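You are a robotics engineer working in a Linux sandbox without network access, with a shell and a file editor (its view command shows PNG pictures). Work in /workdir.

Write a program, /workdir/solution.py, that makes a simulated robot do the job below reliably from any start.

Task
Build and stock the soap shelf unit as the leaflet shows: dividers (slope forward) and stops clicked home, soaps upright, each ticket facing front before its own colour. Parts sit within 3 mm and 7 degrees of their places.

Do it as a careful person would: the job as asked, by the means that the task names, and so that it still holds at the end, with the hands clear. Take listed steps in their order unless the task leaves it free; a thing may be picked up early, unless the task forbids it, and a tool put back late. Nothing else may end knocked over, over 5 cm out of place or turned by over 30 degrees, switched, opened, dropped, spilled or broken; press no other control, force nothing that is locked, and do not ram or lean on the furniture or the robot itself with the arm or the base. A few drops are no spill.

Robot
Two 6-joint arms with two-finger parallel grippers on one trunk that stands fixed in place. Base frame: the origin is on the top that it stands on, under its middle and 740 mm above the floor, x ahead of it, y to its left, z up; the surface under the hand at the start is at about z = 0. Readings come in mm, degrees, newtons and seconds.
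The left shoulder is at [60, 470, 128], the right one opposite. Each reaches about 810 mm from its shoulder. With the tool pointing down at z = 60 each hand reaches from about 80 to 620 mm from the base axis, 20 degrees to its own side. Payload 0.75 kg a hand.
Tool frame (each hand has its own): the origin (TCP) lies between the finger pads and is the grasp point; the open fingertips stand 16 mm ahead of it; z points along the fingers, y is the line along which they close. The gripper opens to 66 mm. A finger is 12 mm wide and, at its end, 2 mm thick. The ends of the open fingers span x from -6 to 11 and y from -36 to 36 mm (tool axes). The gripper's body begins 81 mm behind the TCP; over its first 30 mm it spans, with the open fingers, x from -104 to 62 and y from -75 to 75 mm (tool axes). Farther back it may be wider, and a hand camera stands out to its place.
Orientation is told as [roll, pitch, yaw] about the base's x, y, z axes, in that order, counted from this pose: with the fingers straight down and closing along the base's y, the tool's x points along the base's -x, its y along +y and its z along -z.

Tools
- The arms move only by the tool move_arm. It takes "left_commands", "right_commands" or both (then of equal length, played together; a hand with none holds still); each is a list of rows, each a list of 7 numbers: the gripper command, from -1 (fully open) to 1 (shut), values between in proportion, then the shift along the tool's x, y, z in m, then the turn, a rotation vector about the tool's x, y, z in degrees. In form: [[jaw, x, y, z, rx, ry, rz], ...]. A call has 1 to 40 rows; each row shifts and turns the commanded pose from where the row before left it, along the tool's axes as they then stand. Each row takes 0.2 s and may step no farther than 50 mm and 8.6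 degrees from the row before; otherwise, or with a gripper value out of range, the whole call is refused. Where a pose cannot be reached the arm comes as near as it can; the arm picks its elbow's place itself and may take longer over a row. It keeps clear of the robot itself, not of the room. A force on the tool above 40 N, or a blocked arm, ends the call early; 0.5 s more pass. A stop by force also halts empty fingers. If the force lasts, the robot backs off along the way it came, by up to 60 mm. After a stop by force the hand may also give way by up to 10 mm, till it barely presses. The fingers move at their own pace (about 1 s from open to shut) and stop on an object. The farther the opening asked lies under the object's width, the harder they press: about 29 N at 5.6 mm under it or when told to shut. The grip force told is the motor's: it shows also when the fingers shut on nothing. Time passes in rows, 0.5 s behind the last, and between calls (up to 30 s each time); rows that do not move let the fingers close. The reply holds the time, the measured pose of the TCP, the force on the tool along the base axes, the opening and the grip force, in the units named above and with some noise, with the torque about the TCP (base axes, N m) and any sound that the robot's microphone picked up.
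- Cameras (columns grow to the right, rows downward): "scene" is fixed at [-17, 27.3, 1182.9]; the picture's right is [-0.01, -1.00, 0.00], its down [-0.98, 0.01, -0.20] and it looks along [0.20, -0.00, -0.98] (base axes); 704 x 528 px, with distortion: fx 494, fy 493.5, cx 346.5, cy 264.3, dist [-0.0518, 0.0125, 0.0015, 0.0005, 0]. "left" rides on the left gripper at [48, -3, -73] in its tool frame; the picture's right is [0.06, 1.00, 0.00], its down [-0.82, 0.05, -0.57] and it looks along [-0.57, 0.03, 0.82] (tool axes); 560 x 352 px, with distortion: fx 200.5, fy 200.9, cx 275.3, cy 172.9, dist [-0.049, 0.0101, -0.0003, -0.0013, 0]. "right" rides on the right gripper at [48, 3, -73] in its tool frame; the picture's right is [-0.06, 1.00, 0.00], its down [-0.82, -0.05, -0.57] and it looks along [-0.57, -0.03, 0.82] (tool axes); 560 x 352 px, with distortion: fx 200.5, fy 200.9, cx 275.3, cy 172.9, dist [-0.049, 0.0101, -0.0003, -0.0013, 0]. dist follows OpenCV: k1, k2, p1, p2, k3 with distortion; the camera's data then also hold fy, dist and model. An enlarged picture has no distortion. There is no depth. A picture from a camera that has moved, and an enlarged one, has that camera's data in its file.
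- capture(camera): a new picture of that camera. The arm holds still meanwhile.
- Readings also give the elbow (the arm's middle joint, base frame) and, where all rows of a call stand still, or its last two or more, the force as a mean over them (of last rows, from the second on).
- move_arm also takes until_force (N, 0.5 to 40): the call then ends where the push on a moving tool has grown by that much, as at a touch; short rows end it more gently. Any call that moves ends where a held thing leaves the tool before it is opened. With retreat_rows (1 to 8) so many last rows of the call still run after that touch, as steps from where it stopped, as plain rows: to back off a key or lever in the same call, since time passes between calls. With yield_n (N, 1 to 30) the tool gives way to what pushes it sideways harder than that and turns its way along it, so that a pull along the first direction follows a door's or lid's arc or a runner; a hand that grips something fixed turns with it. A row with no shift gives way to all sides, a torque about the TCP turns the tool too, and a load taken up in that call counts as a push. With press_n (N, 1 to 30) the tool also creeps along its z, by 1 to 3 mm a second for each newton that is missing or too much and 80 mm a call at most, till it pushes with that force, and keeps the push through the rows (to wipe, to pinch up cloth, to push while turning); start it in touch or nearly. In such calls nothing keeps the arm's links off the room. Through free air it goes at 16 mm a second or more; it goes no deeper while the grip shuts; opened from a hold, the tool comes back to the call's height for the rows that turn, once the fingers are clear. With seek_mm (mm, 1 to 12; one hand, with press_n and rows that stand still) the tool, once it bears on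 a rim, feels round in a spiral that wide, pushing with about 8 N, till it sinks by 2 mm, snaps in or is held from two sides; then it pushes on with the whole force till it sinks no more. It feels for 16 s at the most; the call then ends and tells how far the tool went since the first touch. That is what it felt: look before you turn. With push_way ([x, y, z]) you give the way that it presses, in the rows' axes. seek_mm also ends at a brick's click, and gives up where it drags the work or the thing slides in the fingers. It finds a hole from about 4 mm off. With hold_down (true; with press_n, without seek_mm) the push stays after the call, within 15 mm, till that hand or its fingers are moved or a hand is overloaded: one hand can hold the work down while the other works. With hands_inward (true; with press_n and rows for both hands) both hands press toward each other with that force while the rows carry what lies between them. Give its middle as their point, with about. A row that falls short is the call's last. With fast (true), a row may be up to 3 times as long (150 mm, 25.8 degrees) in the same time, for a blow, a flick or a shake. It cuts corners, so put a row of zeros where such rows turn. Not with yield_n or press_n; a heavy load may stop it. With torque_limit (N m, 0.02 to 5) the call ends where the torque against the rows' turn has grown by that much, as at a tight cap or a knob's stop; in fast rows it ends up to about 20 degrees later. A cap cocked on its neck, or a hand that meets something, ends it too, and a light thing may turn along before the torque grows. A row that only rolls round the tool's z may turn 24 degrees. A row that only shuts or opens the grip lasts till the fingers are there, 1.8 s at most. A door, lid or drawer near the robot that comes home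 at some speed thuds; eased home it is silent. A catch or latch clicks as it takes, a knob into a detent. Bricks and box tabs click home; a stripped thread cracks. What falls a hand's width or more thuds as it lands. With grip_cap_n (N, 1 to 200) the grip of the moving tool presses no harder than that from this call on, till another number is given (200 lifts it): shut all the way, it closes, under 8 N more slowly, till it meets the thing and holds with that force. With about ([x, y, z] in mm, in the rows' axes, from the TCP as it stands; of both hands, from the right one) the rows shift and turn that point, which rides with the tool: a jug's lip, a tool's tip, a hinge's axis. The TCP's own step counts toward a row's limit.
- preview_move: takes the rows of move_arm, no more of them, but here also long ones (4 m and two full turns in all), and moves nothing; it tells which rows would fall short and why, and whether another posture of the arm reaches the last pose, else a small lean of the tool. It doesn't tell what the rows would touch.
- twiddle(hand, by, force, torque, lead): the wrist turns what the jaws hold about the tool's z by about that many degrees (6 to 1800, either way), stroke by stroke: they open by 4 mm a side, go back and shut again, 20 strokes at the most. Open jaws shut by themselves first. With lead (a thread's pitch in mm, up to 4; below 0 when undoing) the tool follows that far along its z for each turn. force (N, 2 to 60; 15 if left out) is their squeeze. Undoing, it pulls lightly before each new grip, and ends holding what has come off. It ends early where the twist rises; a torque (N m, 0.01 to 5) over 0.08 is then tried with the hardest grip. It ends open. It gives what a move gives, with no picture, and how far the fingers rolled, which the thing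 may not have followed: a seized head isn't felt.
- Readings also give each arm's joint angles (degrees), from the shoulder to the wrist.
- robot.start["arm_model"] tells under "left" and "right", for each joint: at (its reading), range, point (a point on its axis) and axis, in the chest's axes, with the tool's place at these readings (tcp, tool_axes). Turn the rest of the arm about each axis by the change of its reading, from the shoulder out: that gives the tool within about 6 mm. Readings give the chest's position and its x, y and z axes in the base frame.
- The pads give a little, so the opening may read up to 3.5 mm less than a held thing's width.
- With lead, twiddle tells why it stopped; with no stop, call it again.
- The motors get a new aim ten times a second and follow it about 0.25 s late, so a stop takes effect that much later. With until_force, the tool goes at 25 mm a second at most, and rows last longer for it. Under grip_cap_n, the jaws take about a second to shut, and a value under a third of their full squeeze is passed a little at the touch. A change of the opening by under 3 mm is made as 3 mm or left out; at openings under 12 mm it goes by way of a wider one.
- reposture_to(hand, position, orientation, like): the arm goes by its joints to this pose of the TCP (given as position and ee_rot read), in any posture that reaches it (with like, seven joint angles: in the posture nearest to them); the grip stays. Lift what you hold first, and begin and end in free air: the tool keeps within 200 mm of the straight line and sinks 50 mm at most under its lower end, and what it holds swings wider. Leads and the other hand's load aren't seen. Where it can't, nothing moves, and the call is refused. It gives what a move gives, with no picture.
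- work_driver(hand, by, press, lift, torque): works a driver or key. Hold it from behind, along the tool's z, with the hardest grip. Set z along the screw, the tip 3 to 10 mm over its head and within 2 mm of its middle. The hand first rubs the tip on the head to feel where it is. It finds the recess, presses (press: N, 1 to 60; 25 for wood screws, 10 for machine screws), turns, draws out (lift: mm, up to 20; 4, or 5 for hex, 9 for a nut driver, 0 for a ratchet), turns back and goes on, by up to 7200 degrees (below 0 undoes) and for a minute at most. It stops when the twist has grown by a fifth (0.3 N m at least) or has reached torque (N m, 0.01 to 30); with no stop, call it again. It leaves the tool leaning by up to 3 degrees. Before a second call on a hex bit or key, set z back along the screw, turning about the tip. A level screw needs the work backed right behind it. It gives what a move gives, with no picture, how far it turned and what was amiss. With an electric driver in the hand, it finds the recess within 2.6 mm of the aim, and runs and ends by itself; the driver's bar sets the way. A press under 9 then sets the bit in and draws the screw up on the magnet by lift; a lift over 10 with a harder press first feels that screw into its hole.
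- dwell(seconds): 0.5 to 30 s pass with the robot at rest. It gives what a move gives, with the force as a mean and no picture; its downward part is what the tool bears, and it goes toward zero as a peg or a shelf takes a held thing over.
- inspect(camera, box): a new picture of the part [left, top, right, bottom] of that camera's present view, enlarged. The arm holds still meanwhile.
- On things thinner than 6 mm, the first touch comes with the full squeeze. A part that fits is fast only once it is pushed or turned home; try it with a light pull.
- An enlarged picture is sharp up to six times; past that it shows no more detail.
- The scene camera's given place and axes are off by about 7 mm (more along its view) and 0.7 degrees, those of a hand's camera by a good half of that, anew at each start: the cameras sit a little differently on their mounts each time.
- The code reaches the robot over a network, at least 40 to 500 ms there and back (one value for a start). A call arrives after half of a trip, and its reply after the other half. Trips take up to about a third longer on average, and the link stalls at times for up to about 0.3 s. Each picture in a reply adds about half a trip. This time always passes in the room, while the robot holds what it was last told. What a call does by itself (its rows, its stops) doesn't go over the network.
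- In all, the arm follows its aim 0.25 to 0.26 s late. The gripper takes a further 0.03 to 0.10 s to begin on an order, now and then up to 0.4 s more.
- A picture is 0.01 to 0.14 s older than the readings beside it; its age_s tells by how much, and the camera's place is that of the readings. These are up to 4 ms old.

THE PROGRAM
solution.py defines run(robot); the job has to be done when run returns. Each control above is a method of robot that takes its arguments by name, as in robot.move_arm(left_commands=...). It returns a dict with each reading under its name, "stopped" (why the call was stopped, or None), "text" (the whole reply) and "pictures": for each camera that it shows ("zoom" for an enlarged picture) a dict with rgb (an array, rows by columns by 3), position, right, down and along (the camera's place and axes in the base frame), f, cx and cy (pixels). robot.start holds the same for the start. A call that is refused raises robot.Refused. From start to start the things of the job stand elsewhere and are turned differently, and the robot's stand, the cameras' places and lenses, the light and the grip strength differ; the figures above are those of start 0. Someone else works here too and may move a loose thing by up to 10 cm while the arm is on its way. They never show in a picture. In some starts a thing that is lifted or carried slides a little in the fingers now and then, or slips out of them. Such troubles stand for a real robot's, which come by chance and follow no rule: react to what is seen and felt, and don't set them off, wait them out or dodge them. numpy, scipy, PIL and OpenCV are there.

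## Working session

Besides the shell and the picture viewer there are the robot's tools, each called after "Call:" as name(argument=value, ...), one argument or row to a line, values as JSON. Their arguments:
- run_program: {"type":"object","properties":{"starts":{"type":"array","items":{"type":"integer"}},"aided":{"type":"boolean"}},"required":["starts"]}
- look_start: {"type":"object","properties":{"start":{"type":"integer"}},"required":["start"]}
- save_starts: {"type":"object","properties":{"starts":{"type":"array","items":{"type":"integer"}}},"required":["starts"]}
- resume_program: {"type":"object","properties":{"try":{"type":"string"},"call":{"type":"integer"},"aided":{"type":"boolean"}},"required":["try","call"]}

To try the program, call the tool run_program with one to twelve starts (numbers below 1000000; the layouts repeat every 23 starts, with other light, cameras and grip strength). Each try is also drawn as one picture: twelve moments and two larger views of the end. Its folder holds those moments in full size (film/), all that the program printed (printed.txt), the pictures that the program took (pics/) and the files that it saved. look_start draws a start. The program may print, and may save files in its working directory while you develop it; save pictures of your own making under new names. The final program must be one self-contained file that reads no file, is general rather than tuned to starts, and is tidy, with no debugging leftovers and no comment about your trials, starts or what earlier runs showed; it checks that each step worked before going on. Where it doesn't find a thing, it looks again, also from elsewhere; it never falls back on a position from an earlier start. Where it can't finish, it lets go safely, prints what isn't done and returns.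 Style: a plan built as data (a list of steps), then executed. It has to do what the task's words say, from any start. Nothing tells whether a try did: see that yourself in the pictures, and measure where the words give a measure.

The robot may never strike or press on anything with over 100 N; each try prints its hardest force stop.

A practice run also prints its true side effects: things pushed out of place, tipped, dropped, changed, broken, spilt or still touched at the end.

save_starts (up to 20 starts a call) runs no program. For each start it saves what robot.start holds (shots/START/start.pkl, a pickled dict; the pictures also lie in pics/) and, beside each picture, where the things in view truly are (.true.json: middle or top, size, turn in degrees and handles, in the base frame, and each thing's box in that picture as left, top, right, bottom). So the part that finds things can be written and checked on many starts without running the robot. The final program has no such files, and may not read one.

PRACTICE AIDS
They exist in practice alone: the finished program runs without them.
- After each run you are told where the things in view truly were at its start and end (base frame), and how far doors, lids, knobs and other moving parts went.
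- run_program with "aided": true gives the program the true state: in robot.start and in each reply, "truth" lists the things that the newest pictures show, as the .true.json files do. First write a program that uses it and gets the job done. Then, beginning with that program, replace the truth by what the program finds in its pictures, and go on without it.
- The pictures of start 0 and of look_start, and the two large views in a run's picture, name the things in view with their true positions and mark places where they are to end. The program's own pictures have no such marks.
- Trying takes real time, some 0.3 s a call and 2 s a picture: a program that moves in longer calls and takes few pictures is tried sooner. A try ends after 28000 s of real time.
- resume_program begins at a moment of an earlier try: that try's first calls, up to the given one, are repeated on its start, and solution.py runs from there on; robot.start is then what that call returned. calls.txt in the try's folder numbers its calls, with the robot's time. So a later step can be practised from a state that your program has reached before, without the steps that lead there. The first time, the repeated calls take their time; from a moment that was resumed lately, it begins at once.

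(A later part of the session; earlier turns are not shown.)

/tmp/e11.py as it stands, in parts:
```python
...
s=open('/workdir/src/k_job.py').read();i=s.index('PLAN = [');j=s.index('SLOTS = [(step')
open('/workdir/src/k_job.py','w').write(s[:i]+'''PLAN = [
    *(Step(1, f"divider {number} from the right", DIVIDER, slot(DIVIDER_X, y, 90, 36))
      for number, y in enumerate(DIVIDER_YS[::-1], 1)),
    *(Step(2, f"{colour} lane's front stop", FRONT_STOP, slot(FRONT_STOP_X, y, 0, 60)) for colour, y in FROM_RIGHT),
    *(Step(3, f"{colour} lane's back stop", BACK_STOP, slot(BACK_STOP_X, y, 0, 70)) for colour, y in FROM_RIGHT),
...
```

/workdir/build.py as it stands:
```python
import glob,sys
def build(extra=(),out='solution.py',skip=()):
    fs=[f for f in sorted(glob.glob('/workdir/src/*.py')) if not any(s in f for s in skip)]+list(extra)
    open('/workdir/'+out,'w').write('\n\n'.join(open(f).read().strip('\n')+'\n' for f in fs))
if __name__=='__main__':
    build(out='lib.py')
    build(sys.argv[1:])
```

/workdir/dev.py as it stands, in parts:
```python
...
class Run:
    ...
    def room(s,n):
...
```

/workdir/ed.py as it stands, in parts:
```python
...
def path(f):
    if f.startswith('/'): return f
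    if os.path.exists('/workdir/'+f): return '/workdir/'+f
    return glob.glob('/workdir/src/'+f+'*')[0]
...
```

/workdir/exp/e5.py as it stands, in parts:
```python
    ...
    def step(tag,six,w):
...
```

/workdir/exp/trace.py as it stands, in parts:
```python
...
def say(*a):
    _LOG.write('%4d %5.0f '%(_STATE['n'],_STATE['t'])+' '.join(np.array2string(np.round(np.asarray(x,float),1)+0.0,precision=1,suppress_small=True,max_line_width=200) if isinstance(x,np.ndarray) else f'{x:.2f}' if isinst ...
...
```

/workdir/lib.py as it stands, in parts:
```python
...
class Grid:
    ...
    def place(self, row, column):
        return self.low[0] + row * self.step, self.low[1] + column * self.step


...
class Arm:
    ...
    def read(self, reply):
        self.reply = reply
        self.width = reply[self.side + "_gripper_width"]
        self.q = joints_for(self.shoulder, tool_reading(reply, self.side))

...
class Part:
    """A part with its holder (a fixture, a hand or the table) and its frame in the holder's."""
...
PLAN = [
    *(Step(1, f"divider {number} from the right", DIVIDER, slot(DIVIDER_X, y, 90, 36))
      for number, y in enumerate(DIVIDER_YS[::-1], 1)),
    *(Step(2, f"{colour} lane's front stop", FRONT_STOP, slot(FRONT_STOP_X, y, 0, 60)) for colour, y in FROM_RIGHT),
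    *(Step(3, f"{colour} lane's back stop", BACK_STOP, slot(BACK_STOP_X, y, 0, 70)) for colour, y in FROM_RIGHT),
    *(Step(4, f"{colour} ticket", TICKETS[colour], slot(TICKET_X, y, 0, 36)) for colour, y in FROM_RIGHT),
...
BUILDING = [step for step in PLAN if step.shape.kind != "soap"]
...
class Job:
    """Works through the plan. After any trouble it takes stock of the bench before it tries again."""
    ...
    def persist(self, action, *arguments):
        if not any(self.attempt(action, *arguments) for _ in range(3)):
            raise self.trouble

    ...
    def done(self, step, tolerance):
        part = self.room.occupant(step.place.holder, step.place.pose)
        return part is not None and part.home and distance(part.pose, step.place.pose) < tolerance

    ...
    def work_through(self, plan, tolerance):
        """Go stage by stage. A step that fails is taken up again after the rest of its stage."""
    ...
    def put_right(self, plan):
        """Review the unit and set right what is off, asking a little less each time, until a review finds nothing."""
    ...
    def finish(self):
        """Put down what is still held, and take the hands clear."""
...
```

```bash
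cd /workdir && cat src/h_room.py
```

```text
# ---------------------------------------------------------------- what stands where

@dataclass(eq=False)
class Part:
    """A part with its holder (a fixture, a hand or the table) and its frame in the holder's."""
    shape: Shape
    holder: str
    pose: np.ndarray
    home: bool = False

    @property
    def upright(self):
        return self.pose[2, 2] > 0.9

    def is_near(self, pose):
        """Whether a frame in the holder's has its middle about where the part's is, and rests in the same way."""
        middles = apply(self.pose, self.shape.middle) - apply(pose, self.shape.middle)
        return np.linalg.norm(middles) < 12 and abs(self.pose[2, :3] @ pose[2, :3]) > 0.9


FIXTURES = {"base": BASE, "rack": RACK}
HOLDERS = ("base", "rack", "table")
HERE = np.eye(4)
CAUGHT_ON_RIM = [frame((0, end, 4.2), turn(0, 10 * end)) for end in (-1, 1)]
BACKDROP = (block((-900, 900), (-900, 900), (300, 350), "table", edges=False), HERE)


def racked_parts():
    rows = [(DIVIDER, x, 0.0) for x in RACK_DIVIDER_XS]
    rows += [(FRONT_STOP, RACK_FRONT_STOP_X, y) for y in LANES]
    rows += [(BACK_STOP, RACK_BACK_STOP_X, y) for y in LANES]
    rows += [(TICKETS[colour], 0.0, y) for colour, y in zip(("orange", "green", "pink"), LANES)]
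    return [Part(shape, "rack", flat(x, y, 0, RACK_FLOOR)) for shape, x, y in rows]


def keep_outs(base, rack):
    """Room left to the other kit beside the rack, the leaflet behind the base, the camera's pole and the arms' feet."""
    def space(xs, ys, zs):
        return block(xs, ys, zs, "table", spacing=1e3)

    foot = max(190.0, apply(inverse(base) @ rack, RACK.corners)[:, 0].max() + 15)
    sections = (90, (foot + 54, foot + 250), (-230, 230)), (260, (foot + 156, foot + 250), (-230, 230))
    kit = [(space((-50, 330), (112, 250), (0, 94)), rack), (space((-50, 330), (138, 700), (0, 122)), rack)]
    leaflet = [(wedge("table", *sections, spacing=1e3), base)]
    pole = [(space((-25, 25), (-25, 25), (0, 1200)), HERE), (space((-45, 45), (-45, 45), (0, 25)), HERE)]
    feet = [(space((-100, 115), (y - 55, y + 55), (0, 160)), HERE) for y in (-470, 470)]
    return kit + leaflet + pole + feet


class Room:
    """The robot's picture of the bench, kept up to date from its cameras."""

    def __init__(self, robot):
        self.robot = robot
        self.survey = Survey(robot.start)
        self.arms = {side: Arm(robot, self.survey, side) for side in SIDES}
        self.parts = racked_parts()
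        self.surroundings = []

    def partner(self, arm):
        return next(other for other in self.arms.values() if other is not arm)

    def frame_of(self, holder):
        if holder in self.arms:
            return self.arms[holder].tool
        return self.survey.fixture(holder) if holder in FIXTURES else HERE

    def pose_of(self, part):
        return self.frame_of(part.holder) @ part.pose

    def occupant(self, holder, pose):
        return next((part for part in self.parts if part.holder == holder and distance(part.pose, pose) < 12), None)

    def spares(self, shape):
        """The parts of a shape that stand somewhere and are not yet home."""
        return [part for part in self.parts if part.shape is shape and part.holder in HOLDERS and not part.home]

    def lose(self, part):
        """Forget where a part is."""
        if part.holder in self.arms:
            self.arms[part.holder].load = None
        self.parts.remove(part)

    def bodies_on(self, holder, without=None):
        """A holder's own body and its parts, in the holder's frame."""
        own = [(FIXTURES[holder], HERE)] if holder in FIXTURES else []
        return own + [body for part in self.parts if part.holder == holder and part is not without
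                      for body in placed(part.shape, part.pose)]

    def bodies(self, holders=HOLDERS, without=None):
        return [body for holder in holders if holder in self.survey.fixtures or holder not in FIXTURES
                for body in moved(self.frame_of(holder), self.bodies_on(holder, without))]

    def obstacles(self, without=None):
        return Obstacles([(TABLE, HERE)] + self.bodies(without=without) + self.surroundings)

    def hand_screens(self, camera, without=None):
        """A hand's fingers and what they hold, and the other arm unless it is parked, in that hand's camera."""
        if camera not in self.arms:
            return []
        arm = self.arms[camera]
        bodies = fingers(arm.width) + self.bodies_on(camera, without)
        if not (other := self.partner(arm)).parked:
            bodies += moved(inverse(arm.tool), other.bodies(other.q) + self.bodies([other.side], without))
        return moved(inverse(self.survey.mount(camera)), bodies)

    def capture(self, camera):
        picture = Picture(self.robot.capture(camera=camera)["pictures"][camera])
        if camera in self.arms:
            self.arms[camera].q = self.survey.stance(camera, picture)[0]
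        return picture

    def zoom(self, camera, picture, points, margin=6):
        """An enlarged picture of the points (camera's frame) of a wide one."""
        pixels = picture.project(points)
        low = np.clip(pixels.min(0) - margin, 0, picture.size - 24)
        high = np.clip(pixels.max(0) + margin, low + 24, picture.size)
        return Picture(self.robot.inspect(camera=camera, box=[int(v) for v in (*low, *high)])["pictures"]["zoom"])

    def zoom_on(self, camera, wide, solid, pose, margin):
        return self.zoom(camera, wide, apply(inverse(self.survey.camera(camera, wide)) @ pose, solid.corners), margin)

    def fit_fixture(self, camera, picture, name, near=None):
        """Fit a fixture with its parts, beginning where it is expected or at a frame in the room."""
        guess, doubt = self.survey.predict(camera, picture, name)
        others = self.bodies([holder for holder in HOLDERS if holder != name])
        scenery = [(TABLE, HERE)] + moved(inverse(self.frame_of(name)), others)
        start = None if near is None else inverse(self.survey.camera(camera, picture)) @ near
        return fit_edges(picture, guess, 4 * doubt, self.bodies_on(name), scenery, self.hand_screens(camera),
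                         reaches_for(picture, guess, doubt), start)

    def fit_part(self, camera, picture, part, doubt, pose=None):
        """Fit one part, expected at a frame in the room; the fit's frame is given in the room, too."""
        pose, view = self.pose_of(part) if pose is None else pose, self.survey.camera(camera, picture)
        scenery = moved(inverse(self.pose_of(part)), [(TABLE, HERE)] + self.bodies(without=part))
        guess = inverse(view) @ pose
        fit = fit_edges(picture, guess, doubt, placed(part.shape, HERE), scenery, self.hand_screens(camera, part))
        return replace(fit, pose=view @ fit.pose)

    def fit_resting(self, camera, picture, part, pose, shift, rise=1.2, lean=0.15):
        """Fit a part that may have shifted and turned on what it rests on, from a frame in the room."""
        level = inverse(pose) @ frame(apply(pose, part.shape.middle))
        doubt = carried(spread((shift, shift, rise), (lean, lean, shift)), level)
        return self.fit_part(camera, picture, part, doubt, pose)

    def fit_slotted(self, camera, picture, part, seat):
        """Fit a plate at its seat, a frame in the room. Only a plain fit counts for its having caught on the rim."""
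        doubt = spread((0.5, 1.0, 1.5), (3.0, 1.5, 0.7))
        fits = [self.fit_part(camera, picture, part, doubt, seat @ lie) for lie in (HERE, *CAUGHT_ON_RIM)]
        fit = max(fits, key=lambda fit: fit.share + 0.1 * (distance(fit.pose, seat) < 2.2))
        return replace(fit, pose=seat) if distance(fit.pose, seat) < 2.2 else fit

    def agreements(self, camera, picture, part, poses):
        """How well a coloured part, at each of some frames in the room, accounts for its colour there (0 to 1)."""
        seen, colour = inverse(self.survey.camera(camera, picture)), part.shape.material
        corners = picture.project(np.vstack([apply(seen @ pose, part.shape.solids[0].corners) for pose in poses]))
        margin = 0.2 * np.ptp(corners, axis=0).max()
        low, high = np.maximum(corners.min(0) - margin, 0), np.minimum(corners.max(0) + margin, picture.size - 1)
        pixels = np.stack(np.meshgrid(*np.linspace(low, high, 48 if len(poses) == 1 else 80).T), -1).reshape(-1, 2)
        rays, like = unit(picture.rays(pixels)), picture.sample(pixels, picture.likeness[colour])
        other, beyond = cast(rays, moved(seen, self.bodies(without=part)) + self.hand_screens(camera, part))
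        plain = ~np.isin(beyond // 2 * 2, [TONE_INDEX[name] for name in (colour, "wood", "unsure")])
        due, scores = np.maximum(like, 1 - 0.7 * picture.sample(pixels, picture.glare)), []
        for pose in poses:
            own, tones = cast(rays, placed(part.shape, seen @ pose))
            inside = (own < other) & (tones // 2 == TONE_INDEX[colour] // 2)
            outside = ~inside & ((own < other) | plain)
            scores.append(np.sum(like * inside) / (np.sum(due * inside + like * outside) + 20))
        return np.array(scores) * np.all(high > low)

    def agreement(self, camera, picture, part, pose):
        return self.agreements(camera, picture, part, [pose])[0]

    def shows(self, camera, picture, part, fit):
        """Whether a part's fit is good enough to say that it is there."""
        if part.shape.kind != "soap":
            return fit.share > 0.4
        return fit.share > 0.4 and fit.share + self.agreement(camera, picture, part, fit.pose) > 1

    def fit_held(self, side, picture, held):
        """Fit the soap in a hand, with its frames given in the tool. It has slid only if that fits plainly better."""
        arm, mount = self.arms[side], self.survey.mount(side)
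        part, view, up = arm.load, self.survey.camera(side, picture), arm.tool[2, :3]
        pinch = inverse(held) @ frame(PINCH, turn(1, math.degrees(math.atan2(up[0], up[2]))))
        scenery = moved(inverse(view @ inverse(mount) @ held), [(TABLE, HERE)] + self.bodies())
        model, screens = placed(part.shape, HERE), self.hand_screens(side, part)

        def fit_within(guess, doubt):
            return fit_edges(picture, guess, carried(doubt, pinch), model, scenery, screens)

        pose = fit_within(inverse(mount) @ held, spread((0.05, 0.7, 0.05), (0.3, 0.05, 0.6))).pose
        kept, slid = (fit_within(pose, spread((1.5, 0.15, 4.0), (0.1, 2.5, 0.1)) * scale) for scale in (0.03, 1))
        fit = slid if slid.proof > max(kept.proof + 0.2, 0.55) else kept
        return replace(fit, pose=mount @ fit.pose)

    def find_held(self, side, picture):
        """The frame in the tool at which a picture shows the soap in a hand. If it is not about where it was,
        it is sought by its colour among the ways in which it has room to have slid and swivelled."""
        arm = self.arms[side]
        part, tool = arm.load, arm.tool

        def judged(guess):
            fit = self.fit_held(side, picture, guess)
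            return fit.proof / 2 + self.agreement(side, picture, part, tool @ fit.pose), fit.pose

        score, held = judged(part.pose)
        if score > 1.1:
            return held
        along, across, pinched = held[:3, 2], np.cross(held[:3, 2], (0, 1, 0)), apply(inverse(held), PINCH)[2]
        ways = [(shift, 0) for shift in range(-20, 21, 4) if shift] + [(0, angle) for angle in range(-72, 73, 6)]
        guesses = [swivelled(shifted(held, (pinched - z) * along + shift * across), angle)
                   for z in np.arange(14, part.shape.height + 7, 4) for shift, angle in ways]
        poses, obstacles = [tool @ guess for guess in guesses], self.obstacles()
        likeliest = (guesses[rank] for rank in np.argsort(-self.agreements(side, picture, part, poses))
                     if obstacles.clearance(placed(part.shape, poses[rank]), 0) > -8)
        candidates = [(score + 0.15, held), *map(judged, itertools.islice(likeliest, 8))]
        return max(candidates, key=lambda scored: scored[0])[1]

    def find_across(self, side, part, name):
        """The frame in the tool at which the other hand sees a held plate, against a fixture that both hands see.
        Such a view is rough, so only a plain slide or swivel counts."""
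        fixture, wide = self.look(part.holder, name)[0], self.capture(side)
        corners = [apply(self.frame_of(name), FIXTURES[name].corners),
                   apply(self.pose_of(part), part.shape.solids[0].corners)]
        picture = self.zoom(side, wide, apply(inverse(self.survey.camera(side, wide)), np.vstack(corners)))
        ground = self.fit_fixture(side, picture, name)
        if ground.share < 0.33:
            return part.pose
        self.survey.add(side, picture, name, ground)
        tool = self.survey.camera(side, picture) @ ground.pose @ inverse(fixture) @ self.frame_of(part.holder)
        pinch = inverse(part.pose) @ frame(PINCH)

        def fit_within(slide, swivel, angle):
            doubt = carried(spread((slide, 0.5, slide), (0.3, swivel, 0.3)), pinch)
            return self.fit_part(side, picture, part, doubt, tool @ swivelled(part.pose, angle))

        kept, slid = fit_within(0.8, 1.5, 0), [fit_within(4, 3, angle) for angle in (0, -12, 12, -24, 24)]
        fit = max([kept] + slid, key=lambda fit: fit.proof + 0.15 * (fit is kept))
        x, _, z, _, angle, _ = untwist(inverse(tool @ frame(PINCH)) @ fit.pose @ pinch)
        plain = fit.proof > 0.5 and (math.hypot(x, z) > 2.5 or abs(angle) > 4.5)
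        return shifted(swivelled(part.pose, angle), (x, 0, z)) if plain else part.pose

    def fit_fingers(self, side, wide):
        """Learn how the camera sits on the hand from the fingertips."""
        model, mount = fingers(self.arms[side].width, FINGER_SEEN), self.survey.mount(side)
        tips = np.concatenate([apply(pose, solid.corners[solid.corners[:, 2] > 0]) for solid, pose in model])
        picture = self.zoom(side, wide, apply(inverse(mount), tips), 40)
        guess, doubt = self.survey.predict(side, picture, "fingers")
        reaches = (24, 16, 10, 6, 4, 3, 2, 2)
        fits = [fit_edges(picture, guess, doubt, model, [BACKDROP], [], reaches, guess @ frame((x, y, 0)))
                for x, y in ((0, 0), (4, 0), (-4, 0), (0, 4), (0, -4))]
        fit = max(fits, key=lambda fit: fit.seen)
        if fit.share > 0.6:
            self.survey.add(side, picture, "fingers", fit)

    def look(self, side, name):
        """The frame of a fixture (or the table) as this hand's camera sees it now, and the picture."""
        picture = self.capture(side)
        if name not in FIXTURES:
            return HERE, picture
        fit = self.fit_fixture(side, picture, name)
        if fit.share < 0.33:
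            raise Trouble(f"the {name} is not where it was")
        self.survey.add(side, picture, name, fit)
        return self.survey.camera(side, picture) @ fit.pose, picture

    def first_look(self, side):
        """Find the base in the picture of a hand camera that is still far off; its lanes look alike."""
        picture = self.capture(side)
        self.fit_fingers(side, picture)
        base = self.survey.fixture("base")
        view, grid = inverse(base) @ self.survey.camera(side, picture), Grid((-140, -180), (140, 180), 2)
        _, match = find_base(picture, view, grid, np.arange(-12, 13, 2), 70, self.hand_screens(side))
        fits = [self.fit_fixture(side, picture, "base", base @ match @ flat(0, y)) for y in LANES]
        fit = max(fits, key=lambda fit: fit.share * fit.seen ** 0.25)
        if fit.share < 0.55:
            raise Trouble(f"the {side} hand's camera does not find the base")
        self.survey.add(side, picture, "base", fit)

    def confirm_fixture(self, camera, wide, name, pose=None):
        """Whether a closer look shows a fixture where it is thought to be, or else about at a new frame."""
        state = self.survey.state()
        if pose is None:
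            self.survey.loosen(name, 2.0, 0.5)
        else:
            self.survey.set_fixture(name, pose)
        picture = self.zoom_on(camera, wide, FIXTURES[name], self.frame_of(name), 14)
        fit = self.fit_fixture(camera, picture, name)
        if fit.share > 0.4:
            self.survey.add(camera, picture, name, fit)
        else:
            self.survey.restore(state)
        return fit.share > 0.4

    def find_fixture(self, camera, name):
        """Whether a new picture shows a fixture: where it was, where its pattern is, or not far from where it was."""
        wide, known = self.capture(camera), name in self.survey.fixtures
        view = self.survey.camera(camera, wide)
        if not (known and self.confirm_fixture(camera, wide, name)):
            _, pose = (find_base(wide, view, BENCH, np.arange(-20, 21, 2), screens=self.hand_screens(camera))
                       if name == "base" else find_rack(wide, view))
            guesses = [pose, self.frame_of(name)] if known else [pose]
            if not any(self.confirm_fixture(camera, wide, name, guess) for guess in guesses):
                return False
        if self.survey.fixtures == set(FIXTURES):
            self.surroundings = keep_outs(self.frame_of("base"), self.frame_of("rack"))
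        return True

    def open_table(self, camera, picture):
        """The pixels in which loose things can be on the table."""
        view, (width, height) = self.survey.camera(camera, picture), picture.size
        pixels = np.dstack(np.meshgrid(np.arange(0.0, width, 4), np.arange(0.0, height, 4)))
        rays = picture.rays(pixels) @ view[:3, :3].T
        points = view[:3, 3] + rays * ((40 - view[2, 3]) / np.minimum(rays[..., 2:], -1e-3))
        free = (np.abs(points[..., 0] - 260) < 340) & (points[..., 1] > -680)
        free &= apply(inverse(self.frame_of("rack")), points)[..., 1] < 100
        free = cv2.resize(free.astype(np.float32), (width, height))
        for solid, pose in self.bodies((*FIXTURES, *SIDES)):
            if apply(inverse(view) @ pose, solid.corners)[:, 2].min() > 20:
                free *= 1 - filled(outline(picture, inverse(view) @ pose, solid), picture.size)
        return free

    def soap_among(self, camera, wide, shape, guesses):
        """The soap that a closer look shows at one of some frames, if any. One that stands is likelier."""
        picture = self.zoom_on(camera, wide, shape.solids[0], guesses[0], 50) if camera == "scene" else wide
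        best = (0.9, None)
        for guess in guesses:
            part = Part(shape, "table", guess)
            fit = self.fit_resting(camera, picture, part, guess, 8, rise=3)
            part.pose = slid_on_level(guess, fit.pose, shape.middle)
            score = self.agreement(camera, picture, part, fit.pose) + fit.share / 2 + 0.05 * part.upright
            best = max(best, (score, part), key=lambda scored: scored[0])
        return best[1]

    def find_soaps(self, camera):
        """Bring the soaps on the table up to date from a new picture."""
        wide = self.capture(camera)
        view, free = self.survey.camera(camera, wide), self.open_table(camera, wide)
        for colour, shape in SOAPS.items():
            unseen, new = [part for part in self.parts if part.shape is shape and part.holder == "table"], []
            for guesses in soap_patches(wide, view, wide.likeness[colour] * free, shape):
                same = [part for part in unseen if any(map(part.is_near, guesses))]
                if same:
                    unseen.remove(same[0])
                else:
                    new.append(self.soap_among(camera, wide, shape, guesses))
            for part in filter(None, new):
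                if sum(other.shape is shape for other in self.parts) >= 2 and unseen:
                    self.parts.remove(unseen.pop(int(np.argmin([distance(part.pose, other.pose) for other in unseen]))))
                self.parts.append(part)
```

```bash
cd /workdir && cat src/j_handling.py && cat src/g_arm.py
```

```text
# ---------------------------------------------------------------- taking and putting

IN_SLOT = (0.5, 1.0, 1.5)


def squared(held, width_axis):
    """A held part's frame in the tool, with the faces that the fingers press on set true between them."""
    across = held[:3, width_axis] * np.sign(held[1, width_axis])
    true = twist(np.r_[0, 0, 0, np.degrees(np.cross(across, (0, 1, 0)))])
    held = frame(PINCH) @ true @ frame(-PINCH) @ held
    return shifted(held, (0, -held[1, 3], 0))


class Handler:
    """Moves the hands about and picks parts up, looking before each grip."""

    VIEWS = ((0, 70, 140, -80, 10), (-20, 80, 125, 0, 0), (-30, 70, 125, -45, 20))
    LOOKOUTS = (("right", 130, -60), ("right", 130, -280), ("right", 300, -400), ("right", 300, -170),
                ("left", 290, 40), ("left", 110, 170))
    AT_GRIP = (0.9, 0.9, 1.6, 1.3, 1.3, 0.8)

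    def __init__(self, room, planner):
        self.room, self.planner = room, planner

    def park(self):
        for arm in self.room.arms.values():
            arm.park()

    def travel(self, arm, goal):
        for other in self.room.arms.values():
            if other is not arm or not arm.aim_known:
                other.park()
        arm.follow(self.planner.route(arm, goal))

    def cameras(self):
        """Cameras to search with in turn: the scene camera over the clear bench, then a hand's from each lookout."""
        self.park()
        yield "scene"
        for side, x, y in self.LOOKOUTS:
            self.travel(self.room.arms[side], tool_at((x, y, 230)))
            yield from (side, "scene")

    def calibrate(self, arm):
        """Learn how an arm and its camera truly stand from a few views of the base."""
        for number, (x, y, z, yaw, tilt) in enumerate(self.VIEWS):
            position = self.room.frame_of("base")[:3, 3] + (x, y * arm.outward, z)
            self.travel(arm, tool_at(position, yaw * arm.outward, tilt))
            if number == 0:
                self.room.first_look(arm.side)
            else:
                self.room.look(arm.side, "base")

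    def locate(self, arm, part, doubt):
        """A resting part's frame as the hand's camera sees it; a soap may be off by some mm of doubt."""
        holder, picture = self.room.look(arm.side, part.holder)
        if part.shape.kind != "soap":
            return holder @ part.pose
        fit = self.room.fit_resting(arm.side, picture, part, holder @ part.pose, doubt)
        if not self.room.shows(arm.side, picture, part, fit):
            self.room.lose(part)
            self.room.find_soaps(arm.side)
            raise Trouble("a soap is not where it was")
        part.pose = slid_on_level(part.pose, inverse(holder) @ fit.pose, part.shape.middle)
        return raised(holder @ part.pose, (fit.pose - holder @ part.pose)[2, 3])

    def seek(self, hop, haunts):
        """Look whether a lost part stands in one of the fixtures' places between which it was carried."""
        arm, part = self.room.arms[hop.side], hop.part
        for name, pose in haunts:
            if name in FIXTURES and not self.room.occupant(name, pose):
                part.holder, part.pose, part.home = name, pose, False
                self.travel(arm, raised(self.room.pose_of(part) @ hop.grip.tool, hop.grip.depth + 40))
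                holder, picture = self.room.look(arm.side, name)
                slack = (4, 4, 4) if part.shape.kind == "soap" else IN_SLOT
                fit = self.room.fit_resting(arm.side, picture, part, holder @ pose, *slack)
                if self.room.shows(arm.side, picture, part, fit):
                    part.pose = inverse(holder) @ fit.pose if part.shape.kind == "soap" else pose
                    self.room.parts.append(part)
                    return

    def lay_down(self, arm):
        """Lower a part that cannot be stood anywhere onto the table, as it hangs, and let go of it."""
        part, obstacles = arm.load, self.room.obstacles()
        corners = apply(self.room.pose_of(part), part.shape.solids[0].corners)
        lowest = np.r_[corners[:, :2].mean(0), corners[:, 2].min() - 1]
        tools = [shifted(arm.tool, np.r_[spot, 0] - lowest) for spot in self.planner.free_spots(part)]
        if not tools:
            raise Trouble("the table has no free spot")
        tool = min(tools, key=lambda tool: posture_cost(arm, tool, 40, False) + crowding_cost(obstacles, tool, WIDEST))
        self.travel(arm, raised(tool, 40))
        with contextlib.suppress(Trouble):
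            arm.go(tool, step=5, free=False)
        arm.rest()
        arm.set_jaw(arm.width + 12)
        self.room.lose(part)
        arm.go(raised(arm.tool, 60), free=False)

    def take(self, hop):
        arm, part, grip = self.room.arms[hop.side], hop.part, hop.grip
        above = grip.depth + 12
        arm.opening = grip.approach
        self.travel(arm, raised(self.room.pose_of(part) @ grip.tool, above + 16))
        tool = self.locate(arm, part, 6 if part.holder == "table" else 2) @ grip.tool
        arm.go(raised(tool, above))
        tool = self.locate(arm, part, 2.5) @ grip.tool
        arm.settle(raised(tool, above), (1.5, 1.5, 3, 1.5, 1.5, 1.5))
        arm.go(tool, step=8)
        pose = self.locate(arm, part, 1)
        arm.halt_at(pose @ grip.tool, self.AT_GRIP)
        if part.holder in FIXTURES:
            self.room.survey.loosen(part.holder, *((1.5, 0.5) if part.holder == "rack" else (0.3, 0.15)))
        self.shut_on(arm, part, grip, pose)
        arm.go(raised(arm.tool, min(18, hop.place.way[0][1])), step=5, free=False)
        self.check_grip(arm)

    def shut_on(self, arm, part, grip, pose):
        """Grip a part that stands at a frame in the room."""
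        before = arm.tool
        arm.set_jaw(0, grip_cap_n=grip.newtons)
        if not grip.holds(arm.width):
            self.room.lose(part)
            raise Trouble(f"the fingers missed a {part.shape.kind}")
        part.holder, part.home, arm.load, arm.grip = arm.side, False, part, grip
        part.pose = squared(inverse(between(before, arm.tool, 0.5)) @ pose, int(grip.width == part.shape.length))

    def check_grip(self, arm):
        """Make sure that the part is still held."""
        part = arm.load
        if not arm.grip.holds(arm.width):
            self.room.lose(part)
            raise Trouble(f"a {part.shape.kind} slipped out")

    def note_seat(self, arm, held):
        """Take note of how the part sits in the fingers. If it has swivelled far, the carry has to be planned anew."""
        arm.load.pose = held
        if np.linalg.norm(untwist(arm.grip.tool @ held)[3:]) > 10:
            arm.grip = replace(arm.grip, tool=inverse(held))
            raise Trouble(f"a {arm.load.shape.kind} has swivelled in the fingers")

    def check_plate(self, arm, name):
        """See how a plate sits in the fingers. Their own camera sees it only on edge, so the other hand looks."""
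        other = self.room.partner(arm)
        if (view := self.planner.side_view(other)) is not None:
            arm.rest()
            with other.visit(view):
                held = self.room.find_across(other.side, arm.load, name)
            arm.read(other.reply)
            self.note_seat(arm, held)


class Placing:
    """One go at standing a held part in a place."""

    PUSHES = (12, 18, 24, 29, 34)
    AT_GATE = (1.1, 1.1, 2.5, 1.0, 1.0, 0.7)
    AT_REST = (1.0, 0.8, 1.6, 1.5, 1.5, 1.5)

    def __init__(self, handler, hop, final):
        self.handler, self.room, self.final = handler, handler.room, final
        self.arm, self.part, self.place = self.room.arms[hop.side], hop.part, hop.place
        self.goal, self.rest = hop.goal, hop.rest
        self.holder, self.offset = self.room.frame_of(hop.place.holder), (0, 0)

    def tool(self, x, z):
        """The tool's frame with the part at a point of its way."""
        place = self.holder @ self.place.pose @ flat(*self.offset)
        return place @ frame((x, 0, z)) @ self.rest @ inverse(self.part.pose)

    def height(self):
        return -self.arm.miss(self.tool(0, 0))[2]

    def look(self):
        """Look at the place, and at how a soap sits in the fingers."""
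        arm = self.arm
        self.handler.check_grip(arm)
        self.holder, picture = self.room.look(arm.side, self.place.holder)
        if self.part.shape.kind == "soap":
            self.handler.note_seat(arm, self.room.find_held(arm.side, picture))

    def feel_to(self, x, z):
        """Make a move that something may hold up."""
        with contextlib.suppress(Trouble):
            self.arm.go(self.tool(x, z), step=5, free=False)
        if not self.arm.clicked:
            self.handler.check_grip(self.arm)

    def seat_plate(self):
        """Enter the slot; a plate that has to click is pushed, harder each time, until it does.
        The arm gives under load, so it takes a look to tell the slot from its rim."""
        arm, click = self.arm, self.final and self.part.shape.clicks
        self.feel_to(*self.place.way[-1])
        if self.height() > 3.5 or self.final:
            arm.push(5)
        if not arm.clicked:
            self.look()
        entered = self.height() < 5.5
        for newtons in self.PUSHES if click and entered else ():
            if arm.clicked or self.height() < -4:
                break
            arm.push(newtons)
        arm.rest()
        return arm.clicked or (entered and not click)

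    def lower_soap(self):
        """Go down stage by stage, as long as nothing holds the soap up."""
        for x, z in self.place.way[2:]:
            self.feel_to(x, z)
            self.look()
            if self.height() > z + 4.5:
                return False
        self.offset = (0, 0)
        self.arm.halt_at(self.tool(*self.place.way[-1]), self.AT_REST, free=False)
        return self.height() < 6

    def lead_in(self):
        """Bring the part into its place. A plate that was held up may have shifted, so the other hand looks at it."""
        start, gate = self.place.way[:2]
        soap = self.part.shape.kind == "soap"
        if distance(self.arm.tool, self.tool(*start)) > 15:
            self.handler.travel(self.arm, self.tool(*start))
        self.arm.clicked = False
        for offset in self.place.offsets:
            self.look()
            self.offset = offset
            self.arm.go(self.tool(*start), self.tool(*gate))
            self.look()
            self.arm.settle(self.tool(*gate), self.AT_GATE)
            if self.lower_soap() if soap else self.seat_plate():
                return
            self.feel_to(*gate)
            self.arm.go(self.tool(*start))
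            if not soap:
                self.handler.check_plate(self.arm, self.place.holder)
        raise Trouble(f"a {self.part.shape.kind} does not go into its place")

    def carry_out(self):
        """Stand the part in its place and let go. Unless it has clicked, see that it stays there."""
        arm, part = self.arm, self.part
        self.lead_in()
        arm.set_jaw(arm.grip.release)
        part.holder, part.pose, part.home, arm.load = self.place.holder, self.goal, arm.clicked or self.final, None
        if part.holder in FIXTURES:
            self.room.survey.loosen(part.holder, 0.3, 0.15)
        tool = arm.tool
        arm.go(raised(tool, 14), raised(tool, arm.grip.depth + 22), step=8, free=False)
        if part.shape.kind == "soap":
            self.handler.locate(arm, part, 2)
        elif part.home and not arm.clicked:
            holder, picture = self.room.look(arm.side, part.holder)
            part.home = self.room.fit_resting(arm.side, picture, part, holder @ part.pose, *IN_SLOT).share > 0.4
# ---------------------------------------------------------------- moving one arm

WIDEST = 66.0
UP = np.array([0.0, 0.0, 1.0])


class Trouble(Exception):
    """Something did not come out as planned."""


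def tool_at(position, yaw=0.0, tilt=0.0):
    """A tool frame pointing down; a tilt leans the wrist toward the hand camera's side."""
    return frame(position, turn(2, yaw) @ turn(1, -tilt) @ DOWN)


def raised(t, height):
    return shifted(t, height * UP)


class Arm:
    """One arm, led ahead of its wanted joint angles by as much as friction holds each joint back."""

    # Each joint's lead in degrees: for its way, for its way times its load, for its load, and a constant.
    LEADS = np.array([[0.14, 0, 0, 0], [0.6, 0.05, -0.15, -0.25], [0.42, 0, -0.08, 0],
                      [0.15, 0, -0.55, 0], [0.2, 0.05, -0.5, 0], [0.23, 0, 0, 0]])
    LEAD_SPREAD = np.array([[0.03, 0, 0, 0.03], [0.12, 0.02, 0.03, 0.15], [0.07, 0.01, 0.03, 0.15],
                            [0.03, 0.05, 0.15, 0.04], [0.04, 0.08, 0.15, 0.05], [0.04, 0, 0, 0.04]])
    LEAD_DRIFT = np.array([0.02, 0.06, 0.06, 0.02, 0.04, 0.02])
    SCATTER = np.array([0.1, 0.17, 0.17, 0.12, 0.15, 0.15])
    STIFFNESS = np.array([0.75, 4.2, 5.8, 1.3, 1.3, 0.18])
    CHOICES = [np.flatnonzero([number >> joint & 1 for joint in range(6)]) for number in range(1, 64)]
    LONGEST = 598.0

    def __init__(self, robot, survey, side):
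        self.robot, self.survey, self.side = robot, survey, side
        self.shoulder = survey.shoulders[side]
        self.outward = 1 if side == "left" else -1
        self.parking = joints_for(self.shoulder, tool_at((300, 520 * self.outward, 260), 10 * self.outward))
        self.read(robot.start)
        self.aim, self.opening = self.q.copy(), WIDEST
        self.leads, self.lead_doubt = self.LEADS.copy(), np.array([np.diag(row ** 2) for row in self.LEAD_SPREAD])
        self.load = self.grip = None
        self.parked = self.aim_known = self.clicked = False

    def read(self, reply):
        self.reply = reply
        self.width = reply[self.side + "_gripper_width"]
        self.q = joints_for(self.shoulder, tool_reading(reply, self.side))

    @property
    def tool(self):
        return self.survey.tool(self.side, self.q)

    @property
    def point(self):
        """The point of the tool that matters: the foot of what it holds, or else the pads."""
        return PINCH if self.load is None else self.load.pose[:3, 3]

    def bodies(self, q):
        """The hand and the forearm, in the room, when the joints read q."""
        q = self.survey.true_joints(self.side, q)
        tool, points, _ = chain(self.shoulder, q)
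        return moved(tool, hand(self.width)) + [(FOREARM_BODY, frame(points[2], turn(2, q[0]) @ turn(1, q[1] + q[2])))]

    def span(self, tool):
        return np.linalg.norm(tool[:3, 3] - HAND * tool[:3, 2] - self.shoulder)

    def joints(self, tool):
        """Joint readings for a tool frame, leaned as far as the arm's length and the joints' ends ask."""
        pivot = frame(apply(tool, self.point))
        axis = unit(np.cross(pivot[:3, 3] - self.shoulder, UP))
        low, high, leaned = 0.0, 70.0, tool
        for _ in range(12 if self.span(tool) > self.LONGEST else 0):
            lean = (low + high) / 2
            leaned = pivot @ twist(np.r_[0, 0, 0, lean * axis]) @ inverse(pivot) @ tool
            low, high = (lean, high) if self.span(leaned) > self.LONGEST else (low, lean)
        return np.clip(self.survey.joints(self.side, leaned), JOINT_LOW + 3, JOINT_HIGH - 3)

    def lead_terms(self, q, way):
        load, way = gravity_torques(self.shoulder, q), np.broadcast_to(way, 6)
        return np.stack([way, way * np.abs(load), load, np.ones(6)], 1)

    def led(self, q, way):
        """The command under which the joints arrive at q, each moving its way (-1 to 1)."""
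        return q + np.sum(self.leads * self.lead_terms(q, way), 1)

    def learn_leads(self, q, way):
        """Improve the leads from how far the joints came to rest off q."""
        self.lead_doubt[:, 3, 3] += self.LEAD_DRIFT ** 2
        for joint, terms in enumerate(self.lead_terms(q, way)):
            if way[joint]:
                doubt = self.lead_doubt[joint]
                gain = doubt @ terms / (terms @ doubt @ terms + 0.2 ** 2)
                self.leads[joint] += gain * np.clip(q[joint] - self.q[joint], -0.7, 0.7)
                doubt -= np.outer(gain, terms @ doubt)

    def line(self, tools, step, start=None):
        """Joint angles along the straight ways through some tool frames."""
        path, start = [], self.tool if start is None else start
        for tool in tools:
            count = int(np.linalg.norm(tool[:3, 3] - start[:3, 3]) / step) + 1
            path += [self.joints(between(start, tool, (i + 1) / count)) for i in range(count)]
            start = tool
        return path

    def rows(self, aims):
        """The rows that take the command through these joint angles."""
        rows, last = [], self.aim
        for aim in aims:
            for count in itertools.count(1):
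                tools = [chain(self.shoulder, last + (aim - last) * i / count)[0] for i in range(count + 1)]
                steps = np.array([untwist(inverse(a) @ b) for a, b in zip(tools, tools[1:])])
                if np.linalg.norm(steps[:, :3], axis=1).max() < 40 and np.linalg.norm(steps[:, 3:], axis=1).max() < 8.4:
                    break
            jaw = 1 - 2 * self.opening / WIDEST
            rows += [[jaw, *(step[:3] / 1000).tolist(), *step[3:].tolist()] for step in steps]
            last = aim
        return rows

    def command(self, aims, **options):
        """Send the command through these joint angles; False if the robot cut the move short."""
        rows, self.parked = self.rows(aims), False
        for first in range(0, len(rows), 40):
            try:
                self.read(self.robot.move_arm(**{self.side + "_commands": rows[first:first + 40]}, **options))
            except self.robot.Refused as refusal:
                self.aim, self.aim_known = self.q.copy(), False
                raise Trouble(f"a move was refused: {refusal}") from refusal
            heard = str(self.reply.get("heard", ""))
            self.clicked = "snap" in heard or (self.clicked and "pop" not in heard)
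            if self.reply["stopped"] or "out of reach" in self.reply["text"]:
                self.aim, self.aim_known = self.q.copy(), False
                self.lead_doubt[:, 3, 3] += (5 * self.LEAD_DRIFT) ** 2
                return False
        self.aim = aims[-1]
        return True

    def follow(self, path, free=True):
        """Move through joint angles. In free air, learn the leads from where the joints come to rest."""
        aims, last, way = [], self.q, np.zeros(6)
        for q in path:
            moving = np.abs(q - last) > 0.02
            turned = np.where(moving, np.sign(q - last), way)
            if np.any((turned != way)[1:3]):
                aims.append(self.led(last, 0.8 * turned + 0.2 * way))
            last, way = q, turned
            aims.append(self.led(q, way))
        if not self.command(aims + aims[-1:] * (2 if np.abs(last - self.q).max() > 12 else 0)):
            raise Trouble(f"the {self.side} arm was stopped: {self.reply['stopped'] or 'out of reach'}")
        if free:
            self.learn_leads(last, way)

    def go(self, *tools, step=10.0, free=True):
        self.follow(self.line(tools, step), free)

    def miss(self, tool):
        """Shift of the point and turn, in the robot's axes, still wanting to a tool frame."""
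        now = self.tool
        turned = Rotation.from_matrix(tool[:3, :3] @ now[:3, :3].T).as_rotvec(degrees=True)
        return np.r_[apply(tool, self.point) - apply(now, self.point), turned]

    def slopes(self):
        """Shift of the point and turn of the tool for a degree of each joint."""
        tool, points, axes = chain(self.shoulder, self.survey.true_joints(self.side, self.q))
        return np.vstack([np.radians(np.cross(axes, apply(tool, self.point) - points)).T, axes.T])

    def correction(self, tool, slack):
        """The small move of as few joints as pays, toward a tool frame."""
        slopes, miss, best = self.slopes() / slack[:, None], self.miss(tool) / slack, (np.inf, None)
        for joints in self.CHOICES:
            step = np.zeros(6)
            step[joints] = np.linalg.lstsq(slopes[:, joints], miss, rcond=None)[0]
            cost = np.sum((slopes @ step - miss) ** 2) + np.sum((slopes[:, joints] * self.SCATTER[joints]) ** 2)
            if cost < best[0]:
                best = (cost, step)
        return self.q + best[1]

    def settle(self, tool, slack, free=True):
        """Correct until the tool is at a frame, within a slack for each shift and turn that grows with each try."""
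        slack = np.array(slack, float)
        for attempt in range(10):
            if np.all(np.abs(self.miss(tool)) < slack * (1 + 0.15 * attempt)):
                break
            self.follow([self.correction(tool, slack)], free)

    def push(self, newtons):
        """Bear straight down on what the point rests on."""
        torques = -newtons * np.degrees(self.slopes()[2]) / 1000
        self.command([self.led(self.q, np.clip(torques, -1, 1)) + torques / self.STIFFNESS] * 2)

    def rest(self):
        """Take the lead out of the command, so that the arm stays where it is without pressing."""
        self.command([self.led(self.q, 0)])

    def halt_at(self, tool, slack, free=True):
        """Settle at a tool frame and rest there; anew if the joints creep as they come to rest."""
        for _ in range(3):
            self.settle(tool, slack, free)
            settled = self.tool
            self.rest()
            if distance(settled, self.tool) < 2.5:
                break

    def set_jaw(self, opening, **options):
        """Work the fingers until they stand still."""
        self.opening = float(np.clip(opening, 0, WIDEST))
        for _ in range(4):
            width = self.width
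            self.command([self.aim] * 2, **options)
            if abs(self.width - width) < 0.4 or abs(self.width - opening) < 0.6:
                break

    def pin_aim(self):
        """Rows are steps from a command that is not told, so give the command once outright."""
        tool = chain(self.shoulder, self.aim)[0]
        angles = Rotation.from_matrix(tool[:3, :3] @ DOWN).as_euler("xyz", degrees=True).tolist()
        with contextlib.suppress(self.robot.Refused):
            self.read(self.robot.reposture_to(hand=self.side, position=tool[:3, 3].tolist(), orientation=angles))
            self.leads[:, 3] = self.LEADS[:, 3]
        self.aim_known = True

    def park(self):
        """Draw the hand up and in, then swing it out to its own side."""
        if not self.parked:
            lift = self.line([raised(self.tool, max(0.0, 150 - apply(self.tool, self.point)[2]))], 25)
            self.follow(lift + [np.r_[lift[-1][0], self.parking[1:5], lift[-1][5]], self.parking], self.aim_known)
            self.parked = True
        if not self.aim_known:
            self.pin_aim()

    @contextlib.contextmanager
    def visit(self, q):
        """Leave the parking place for a moment, and go back the same way."""
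        self.follow([q])
        yield
        self.follow([self.parking])
        self.parked = True
```

```bash
cd /workdir && sed -n 325,345p runs/033_start97/calls.txt | cut -c1-220; ls runs/033_start97 shots/97; cat exp/go_on2.py; cat src/e_survey.py
```

```text
325 541.4 s move_arm
326 541.7 s capture
327 543.0 s move_arm
328 544.9 s move_arm
329 546.1 s move_arm
330 546.4 s capture
331 547.7 s move_arm
332 549.1 s move_arm
333 551.1 s move_arm
334 551.5 s capture
335 552.1 s capture
336 553.0 s inspect
337 554.1 s inspect
338 559.9 s move_arm
339 560.2 s capture
340 561.9 s move_arm
341 562.2 s capture
342 564.2 s move_arm
343 564.5 s capture
344 565.7 s move_arm
345 567.1 s move_arm
runs/033_start97:
calls.txt
film
film.png
pics
printed.txt
solution.py

shots/97:
pics
start.pkl
def body(job):
    try:
        job.work_through(PLAN[:10],job.AIMED)
    except Trouble as t: say('STOP',t)
    job.finish()
# ---------------------------------------------------------------- calibration of arms and cameras

SIDES = ("left", "right")


def tool_reading(reply, side):
    rotation = Rotation.from_euler("xyz", reply[side + "_ee_rot"], degrees=True).as_matrix()
    return frame(reply[side + "_position"], rotation @ DOWN)


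def gravity_torques(shoulder, q):
    """Rough load on each joint from the arm's own weight, in N m."""
    tool, points, axes = chain(shoulder, q)
    masses = ((1, (points[1] + points[2]) / 2, 0.8), (2, 0.6 * points[2] + 0.4 * points[3], 0.8),
              (5, points[4] + 70 * tool[:3, 2], 1.0))
    torques = np.zeros(6)
    for last, centre, kilograms in masses:
        lever = (centre - points) / 1000
        torques[:last + 1] += (9.81 * kilograms * (axes[:, 1] * lever[:, 0] - axes[:, 0] * lever[:, 1]))[:last + 1]
    return torques


class Survey:
    """Joint offsets, camera mounts and fixture frames, estimated together from all fits so far."""

    ARM_SPREAD = [1.5, 1.5, 1.5, 4, 3, 3] + [1e-3, 0.1, 0.15, 0.3, 0.3, 1e-3] + [3, 3, 4, 0.4, 0.4, 0.4]
    UNMODELLED = spread(0.3, 0.1)
    FIRST = {"left": 0, "right": 18, "scene": 36, "base": 42, "rack": 45}

    def __init__(self, start):
        chest = np.array(start["chest position"], float)
        self.shoulders = {side: chest + start["arm_model"][side]["point"][1] for side in SIDES}
        self.mounts = {side: inverse(tool_reading(start, side)) @ Picture(start["pictures"][side]).pose
                       for side in SIDES}
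        self.doubt = np.diag(np.square(2 * self.ARM_SPREAD + [6, 6, 9, 0.6, 0.6, 0.6] + 6 * [1]))
        self.values = np.zeros(len(self.doubt))
        self.fixtures = set()
        self.fold()

    def fold(self):
        """Let the estimate as it stands replace the sightings behind it."""
        self.anchor, self.firmness, self.sightings = self.values.copy(), np.linalg.inv(self.doubt), []

    def loosen(self, name, shift, angle):
        """Allow for a fixture having moved."""
        own = self.FIRST[name] + np.arange(3)
        self.doubt[own, own] += np.square([shift, shift, angle])
        self.fold()

    def set_fixture(self, name, pose):
        self.fixtures.add(name)
        self.values[self.FIRST[name]:][:3] = pose[0, 3], pose[1, 3], yaw_of(pose)
        self.loosen(name, 25.0, 4.0)

    def state(self):
        return self.values.copy(), self.doubt.copy(), set(self.fixtures)

    def restore(self, state):
        self.values, self.doubt, self.fixtures = state
        self.fold()

    def fixture(self, name):
        return flat(*self.values[self.FIRST[name]:][:3])

    def true_joints(self, side, q):
        own = self.values[self.FIRST[side]:]
        return q + own[:6] + own[6:12] * gravity_torques(self.shoulders[side], q)

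    def tool(self, side, q):
        """Where the tool truly is when the joints read q."""
        return chain(self.shoulders[side], self.true_joints(side, q))[0]

    def joints(self, side, tool):
        """The joint readings at which the tool truly is at this frame."""
        true = joints_for(self.shoulders[side], tool)
        return 2 * true - self.true_joints(side, true)

    def mount(self, side):
        first = self.FIRST[side]
        return self.mounts[side] @ twist(self.values[first + 12:first + 18])

    def stance(self, camera, picture):
        """What the readings say of a picture's camera: its frame, or its arm's joints and their loads."""
        if camera == "scene":
            return picture.pose
        q = joints_for(self.shoulders[camera], picture.pose @ inverse(self.mounts[camera]))
        return q, gravity_torques(self.shoulders[camera], q)

    def viewpoint(self, camera, stance):
        """A camera's true frame, and how each estimated value moves it."""
        first, slopes = self.FIRST[camera], np.zeros((6, len(self.values)))
        if camera == "scene":
            pose = stance @ twist(self.values[first:first + 6])
            slopes[:, first:first + 6] = adjoint(pose)
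            return pose, slopes
        q, load = stance
        own = self.values[first:]
        tool, points, axes = chain(self.shoulders[camera], q + own[:6] + own[6:12] * load)
        pose = tool @ self.mount(camera)
        screws = np.vstack([np.radians(np.cross(points, axes)).T, axes.T])
        slopes[:, first:first + 18] = np.hstack([screws, screws * load, adjoint(pose)])
        return pose, slopes

    def camera(self, camera, picture):
        return self.viewpoint(camera, self.stance(camera, picture))[0]

    def expected(self, camera, stance, name):
        """The frame of a fixture (or of the fingers) in the camera, and its slopes."""
        if name == "fingers":
            first, slopes = self.FIRST[camera], np.zeros((6, len(self.values)))
            slopes[:, first + 12:first + 18] = -adjoint(self.mount(camera))
            return inverse(self.mount(camera)), slopes
        pose, slopes = self.viewpoint(camera, stance)
        standing, first = self.fixture(name), self.FIRST[name]
        slopes = -adjoint(inverse(standing)) @ slopes
        slopes[:2, first:first + 2], slopes[5, first + 2] = standing[:2, :2].T, 1
        return inverse(pose) @ standing, slopes

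    def predict(self, camera, picture, name):
        """The frame in the camera at which to look for a fixture (or the fingers), and its doubt."""
        pose, slopes = self.expected(camera, self.stance(camera, picture), name)
        return pose, slopes @ self.doubt @ slopes.T + self.UNMODELLED

    def add(self, camera, picture, name, fit):
        if len(self.sightings) >= 20:
            self.fold()
        floor = spread(0.15, 0.2) if name == "fingers" else self.UNMODELLED
        weight = np.linalg.solve(np.eye(6) + fit.information @ floor / 2, fit.information / 2)
        self.sightings.append((camera, self.stance(camera, picture), name, inverse(fit.pose), weight))
        self.solve(robust=False)
        self.solve(robust=True)

    def solve(self, robust):
        matrix, pull = self.firmness.copy(), self.firmness @ (self.anchor - self.values)
        for camera, stance, name, seen, weight in self.sightings:
            pose, slopes = self.expected(camera, stance, name)
            miss = untwist(seen @ pose)
            if robust:
                weight = weight / (1 + miss @ weight @ miss / 30)
            matrix += slopes.T @ weight @ slopes
            pull -= slopes.T @ weight @ miss
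        self.doubt = np.linalg.inv(matrix)
        self.values = self.values + self.doubt @ pull
```

```bash
cd /workdir && cat > mkblind.py <<'E'
"""python3 mkblind.py START exp/body.py : dev build for resuming a run that has no log; body(job) sets the parts"""
import sys,pickle,base64,zlib,numpy as np
sys.path.insert(0,'/workdir')
from build import build
st=pickle.load(open('/workdir/shots/%s/start.pkl'%sys.argv[1],'rb'));st=dict(st);st.pop('truth',None)
st['pictures']={k:dict(p,rgb=np.zeros((4,4,3),np.uint8)) for k,p in st['pictures'].items()}
blob=base64.b64encode(zlib.compress(pickle.dumps(st))).decode()
open('/tmp/resume_part.py','w').write('''
import base64 as _b64, zlib as _zl
_ST=_pk.loads(_zl.decompress(_b64.b64decode(%r)))
def _restored(robot):
    robot.start=_ST;_STATE['log'][0]=('start',{},dict(_ST,pictures={n:{a:b for a,b in p.items() if a!='rgb'} for n,p in _ST['pictures'].items()}),None)
    job=Job(robot);r=robot.dwell(seconds=0.5)
    for a in job.room.arms.values():
        a.read(r);a.aim=a.q.copy();a.opening=a.width
    return job
'''%blob+open(sys.argv[2]).read()+'''
def _run(robot): body(_restored(robot))
''')
build(out='lib.py');build(['exp/trace.py','/tmp/resume_part.py'])
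E
cat > exp/built.py <<'E'
def body(job):
    job.room.parts=[Part(s.shape,'base',s.place.pose.copy(),True) for s in BUILDING]
    try:
        job.persist(job.prepare)
        for steps in (BUILDING, PLAN):
            job.work_through(steps, job.AIMED)
            job.put_right(steps)
    except Trouble as t: say('STOP',t)
    job.finish()
    print([step.name for step in PLAN if not job.done(step, job.ALLOWED)])
E
python3 mkblind.py 97 exp/built.py && python3 -c "import ast;ast.parse(open('solution.py').read())" && wc -c solution.py
```

```text
117578 solution.py
```

Call:
resume_program(
  try="033_start97",
  call=335,
)

```text
start 97: the program ran to its end; ended at 658 s after 64 calls; force stops 0; side effects: none; picture: runs/035_start97/film.png
truly, at the start (base frame, mm): green price ticket middle [155.0, 255.0, 23.0], turned -87.0 degrees; green soap carton middle [433.0, -110.0, 42.0], turned 81.0 degrees; green soap carton middle [420.0, -194.0, 42.0], turned -174.0 degrees; pink price ticket middle [159.0, 191.0, 23.0], turned -87.0 degrees; pink soap carton middle [120.0, -11.0, 42.0], turned 113.0 degrees; pink soap carton middle [335.0, -236.0, 42.0], turned 178.0 degrees; orange price ticket middle [152.0, 319.0, 23.0], turned -87.0 degrees; orange soap carton middle [248.0, -243.0, 42.0], turned -134.0 degrees; orange soap carton middle [351.0, -376.0, 42.0], turned -130.0 degrees; divider middle [285.0, 263.0, 35.0], turned -177.0 degrees; divider middle [321.0, 265.0, 35.0], turned -177.0 degrees; divider middle [357.0, 267.0, 35.0], turned -177.0 degrees; divider middle [393.0, 269.0, 35.0], turned -177.0 degrees; front stop middle [192.0, 321.0, 23.0], turned -87.0 degrees; back stop middle [239.0, 324.0, 36.0], turned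 -87.0 degrees; front stop middle [195.0, 258.0, 23.0], turned -87.0 degrees
truly, at the end (base frame, mm): green price ticket middle [159.0, 256.0, 23.0], turned -87.0 degrees; green soap carton middle [433.0, -110.0, 42.0], turned 81.0 degrees; green soap carton middle [420.0, -194.0, 42.0], turned -174.0 degrees; pink price ticket middle [226.0, 0.0, 26.0], turned -90.0 degrees; pink soap carton middle [120.0, -11.0, 42.0], turned 113.0 degrees; pink soap carton middle [335.0, -236.0, 42.0], turned 178.0 degrees; orange price ticket middle [226.0, -64.0, 30.0], turned -90.0 degrees; orange soap carton middle [248.0, -243.0, 42.0], turned -134.0 degrees; orange soap carton middle [351.0, -376.0, 42.0], turned -130.0 degrees; divider middle [292.0, -96.0, 38.0], turned -90.0 degrees; divider middle [292.0, -32.0, 38.0], turned -90.0 degrees; divider middle [292.0, 32.0, 38.0], turned -90.0 degrees; divider middle [292.0, 96.0, 38.0], turned -90.0 degrees; front stop middle [255.0, 64.0, 26.0], turned -90.0 degrees; back stop middle [323.0, 64.0, 39.0], turned -90.0 degrees; front stop middle [255.0, 0.0, 26.0], turned -90.0 degrees
['front orange soap', 'front green soap', 'front pink soap', 'back orange soap', 'back green soap', 'back pink soap']
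```

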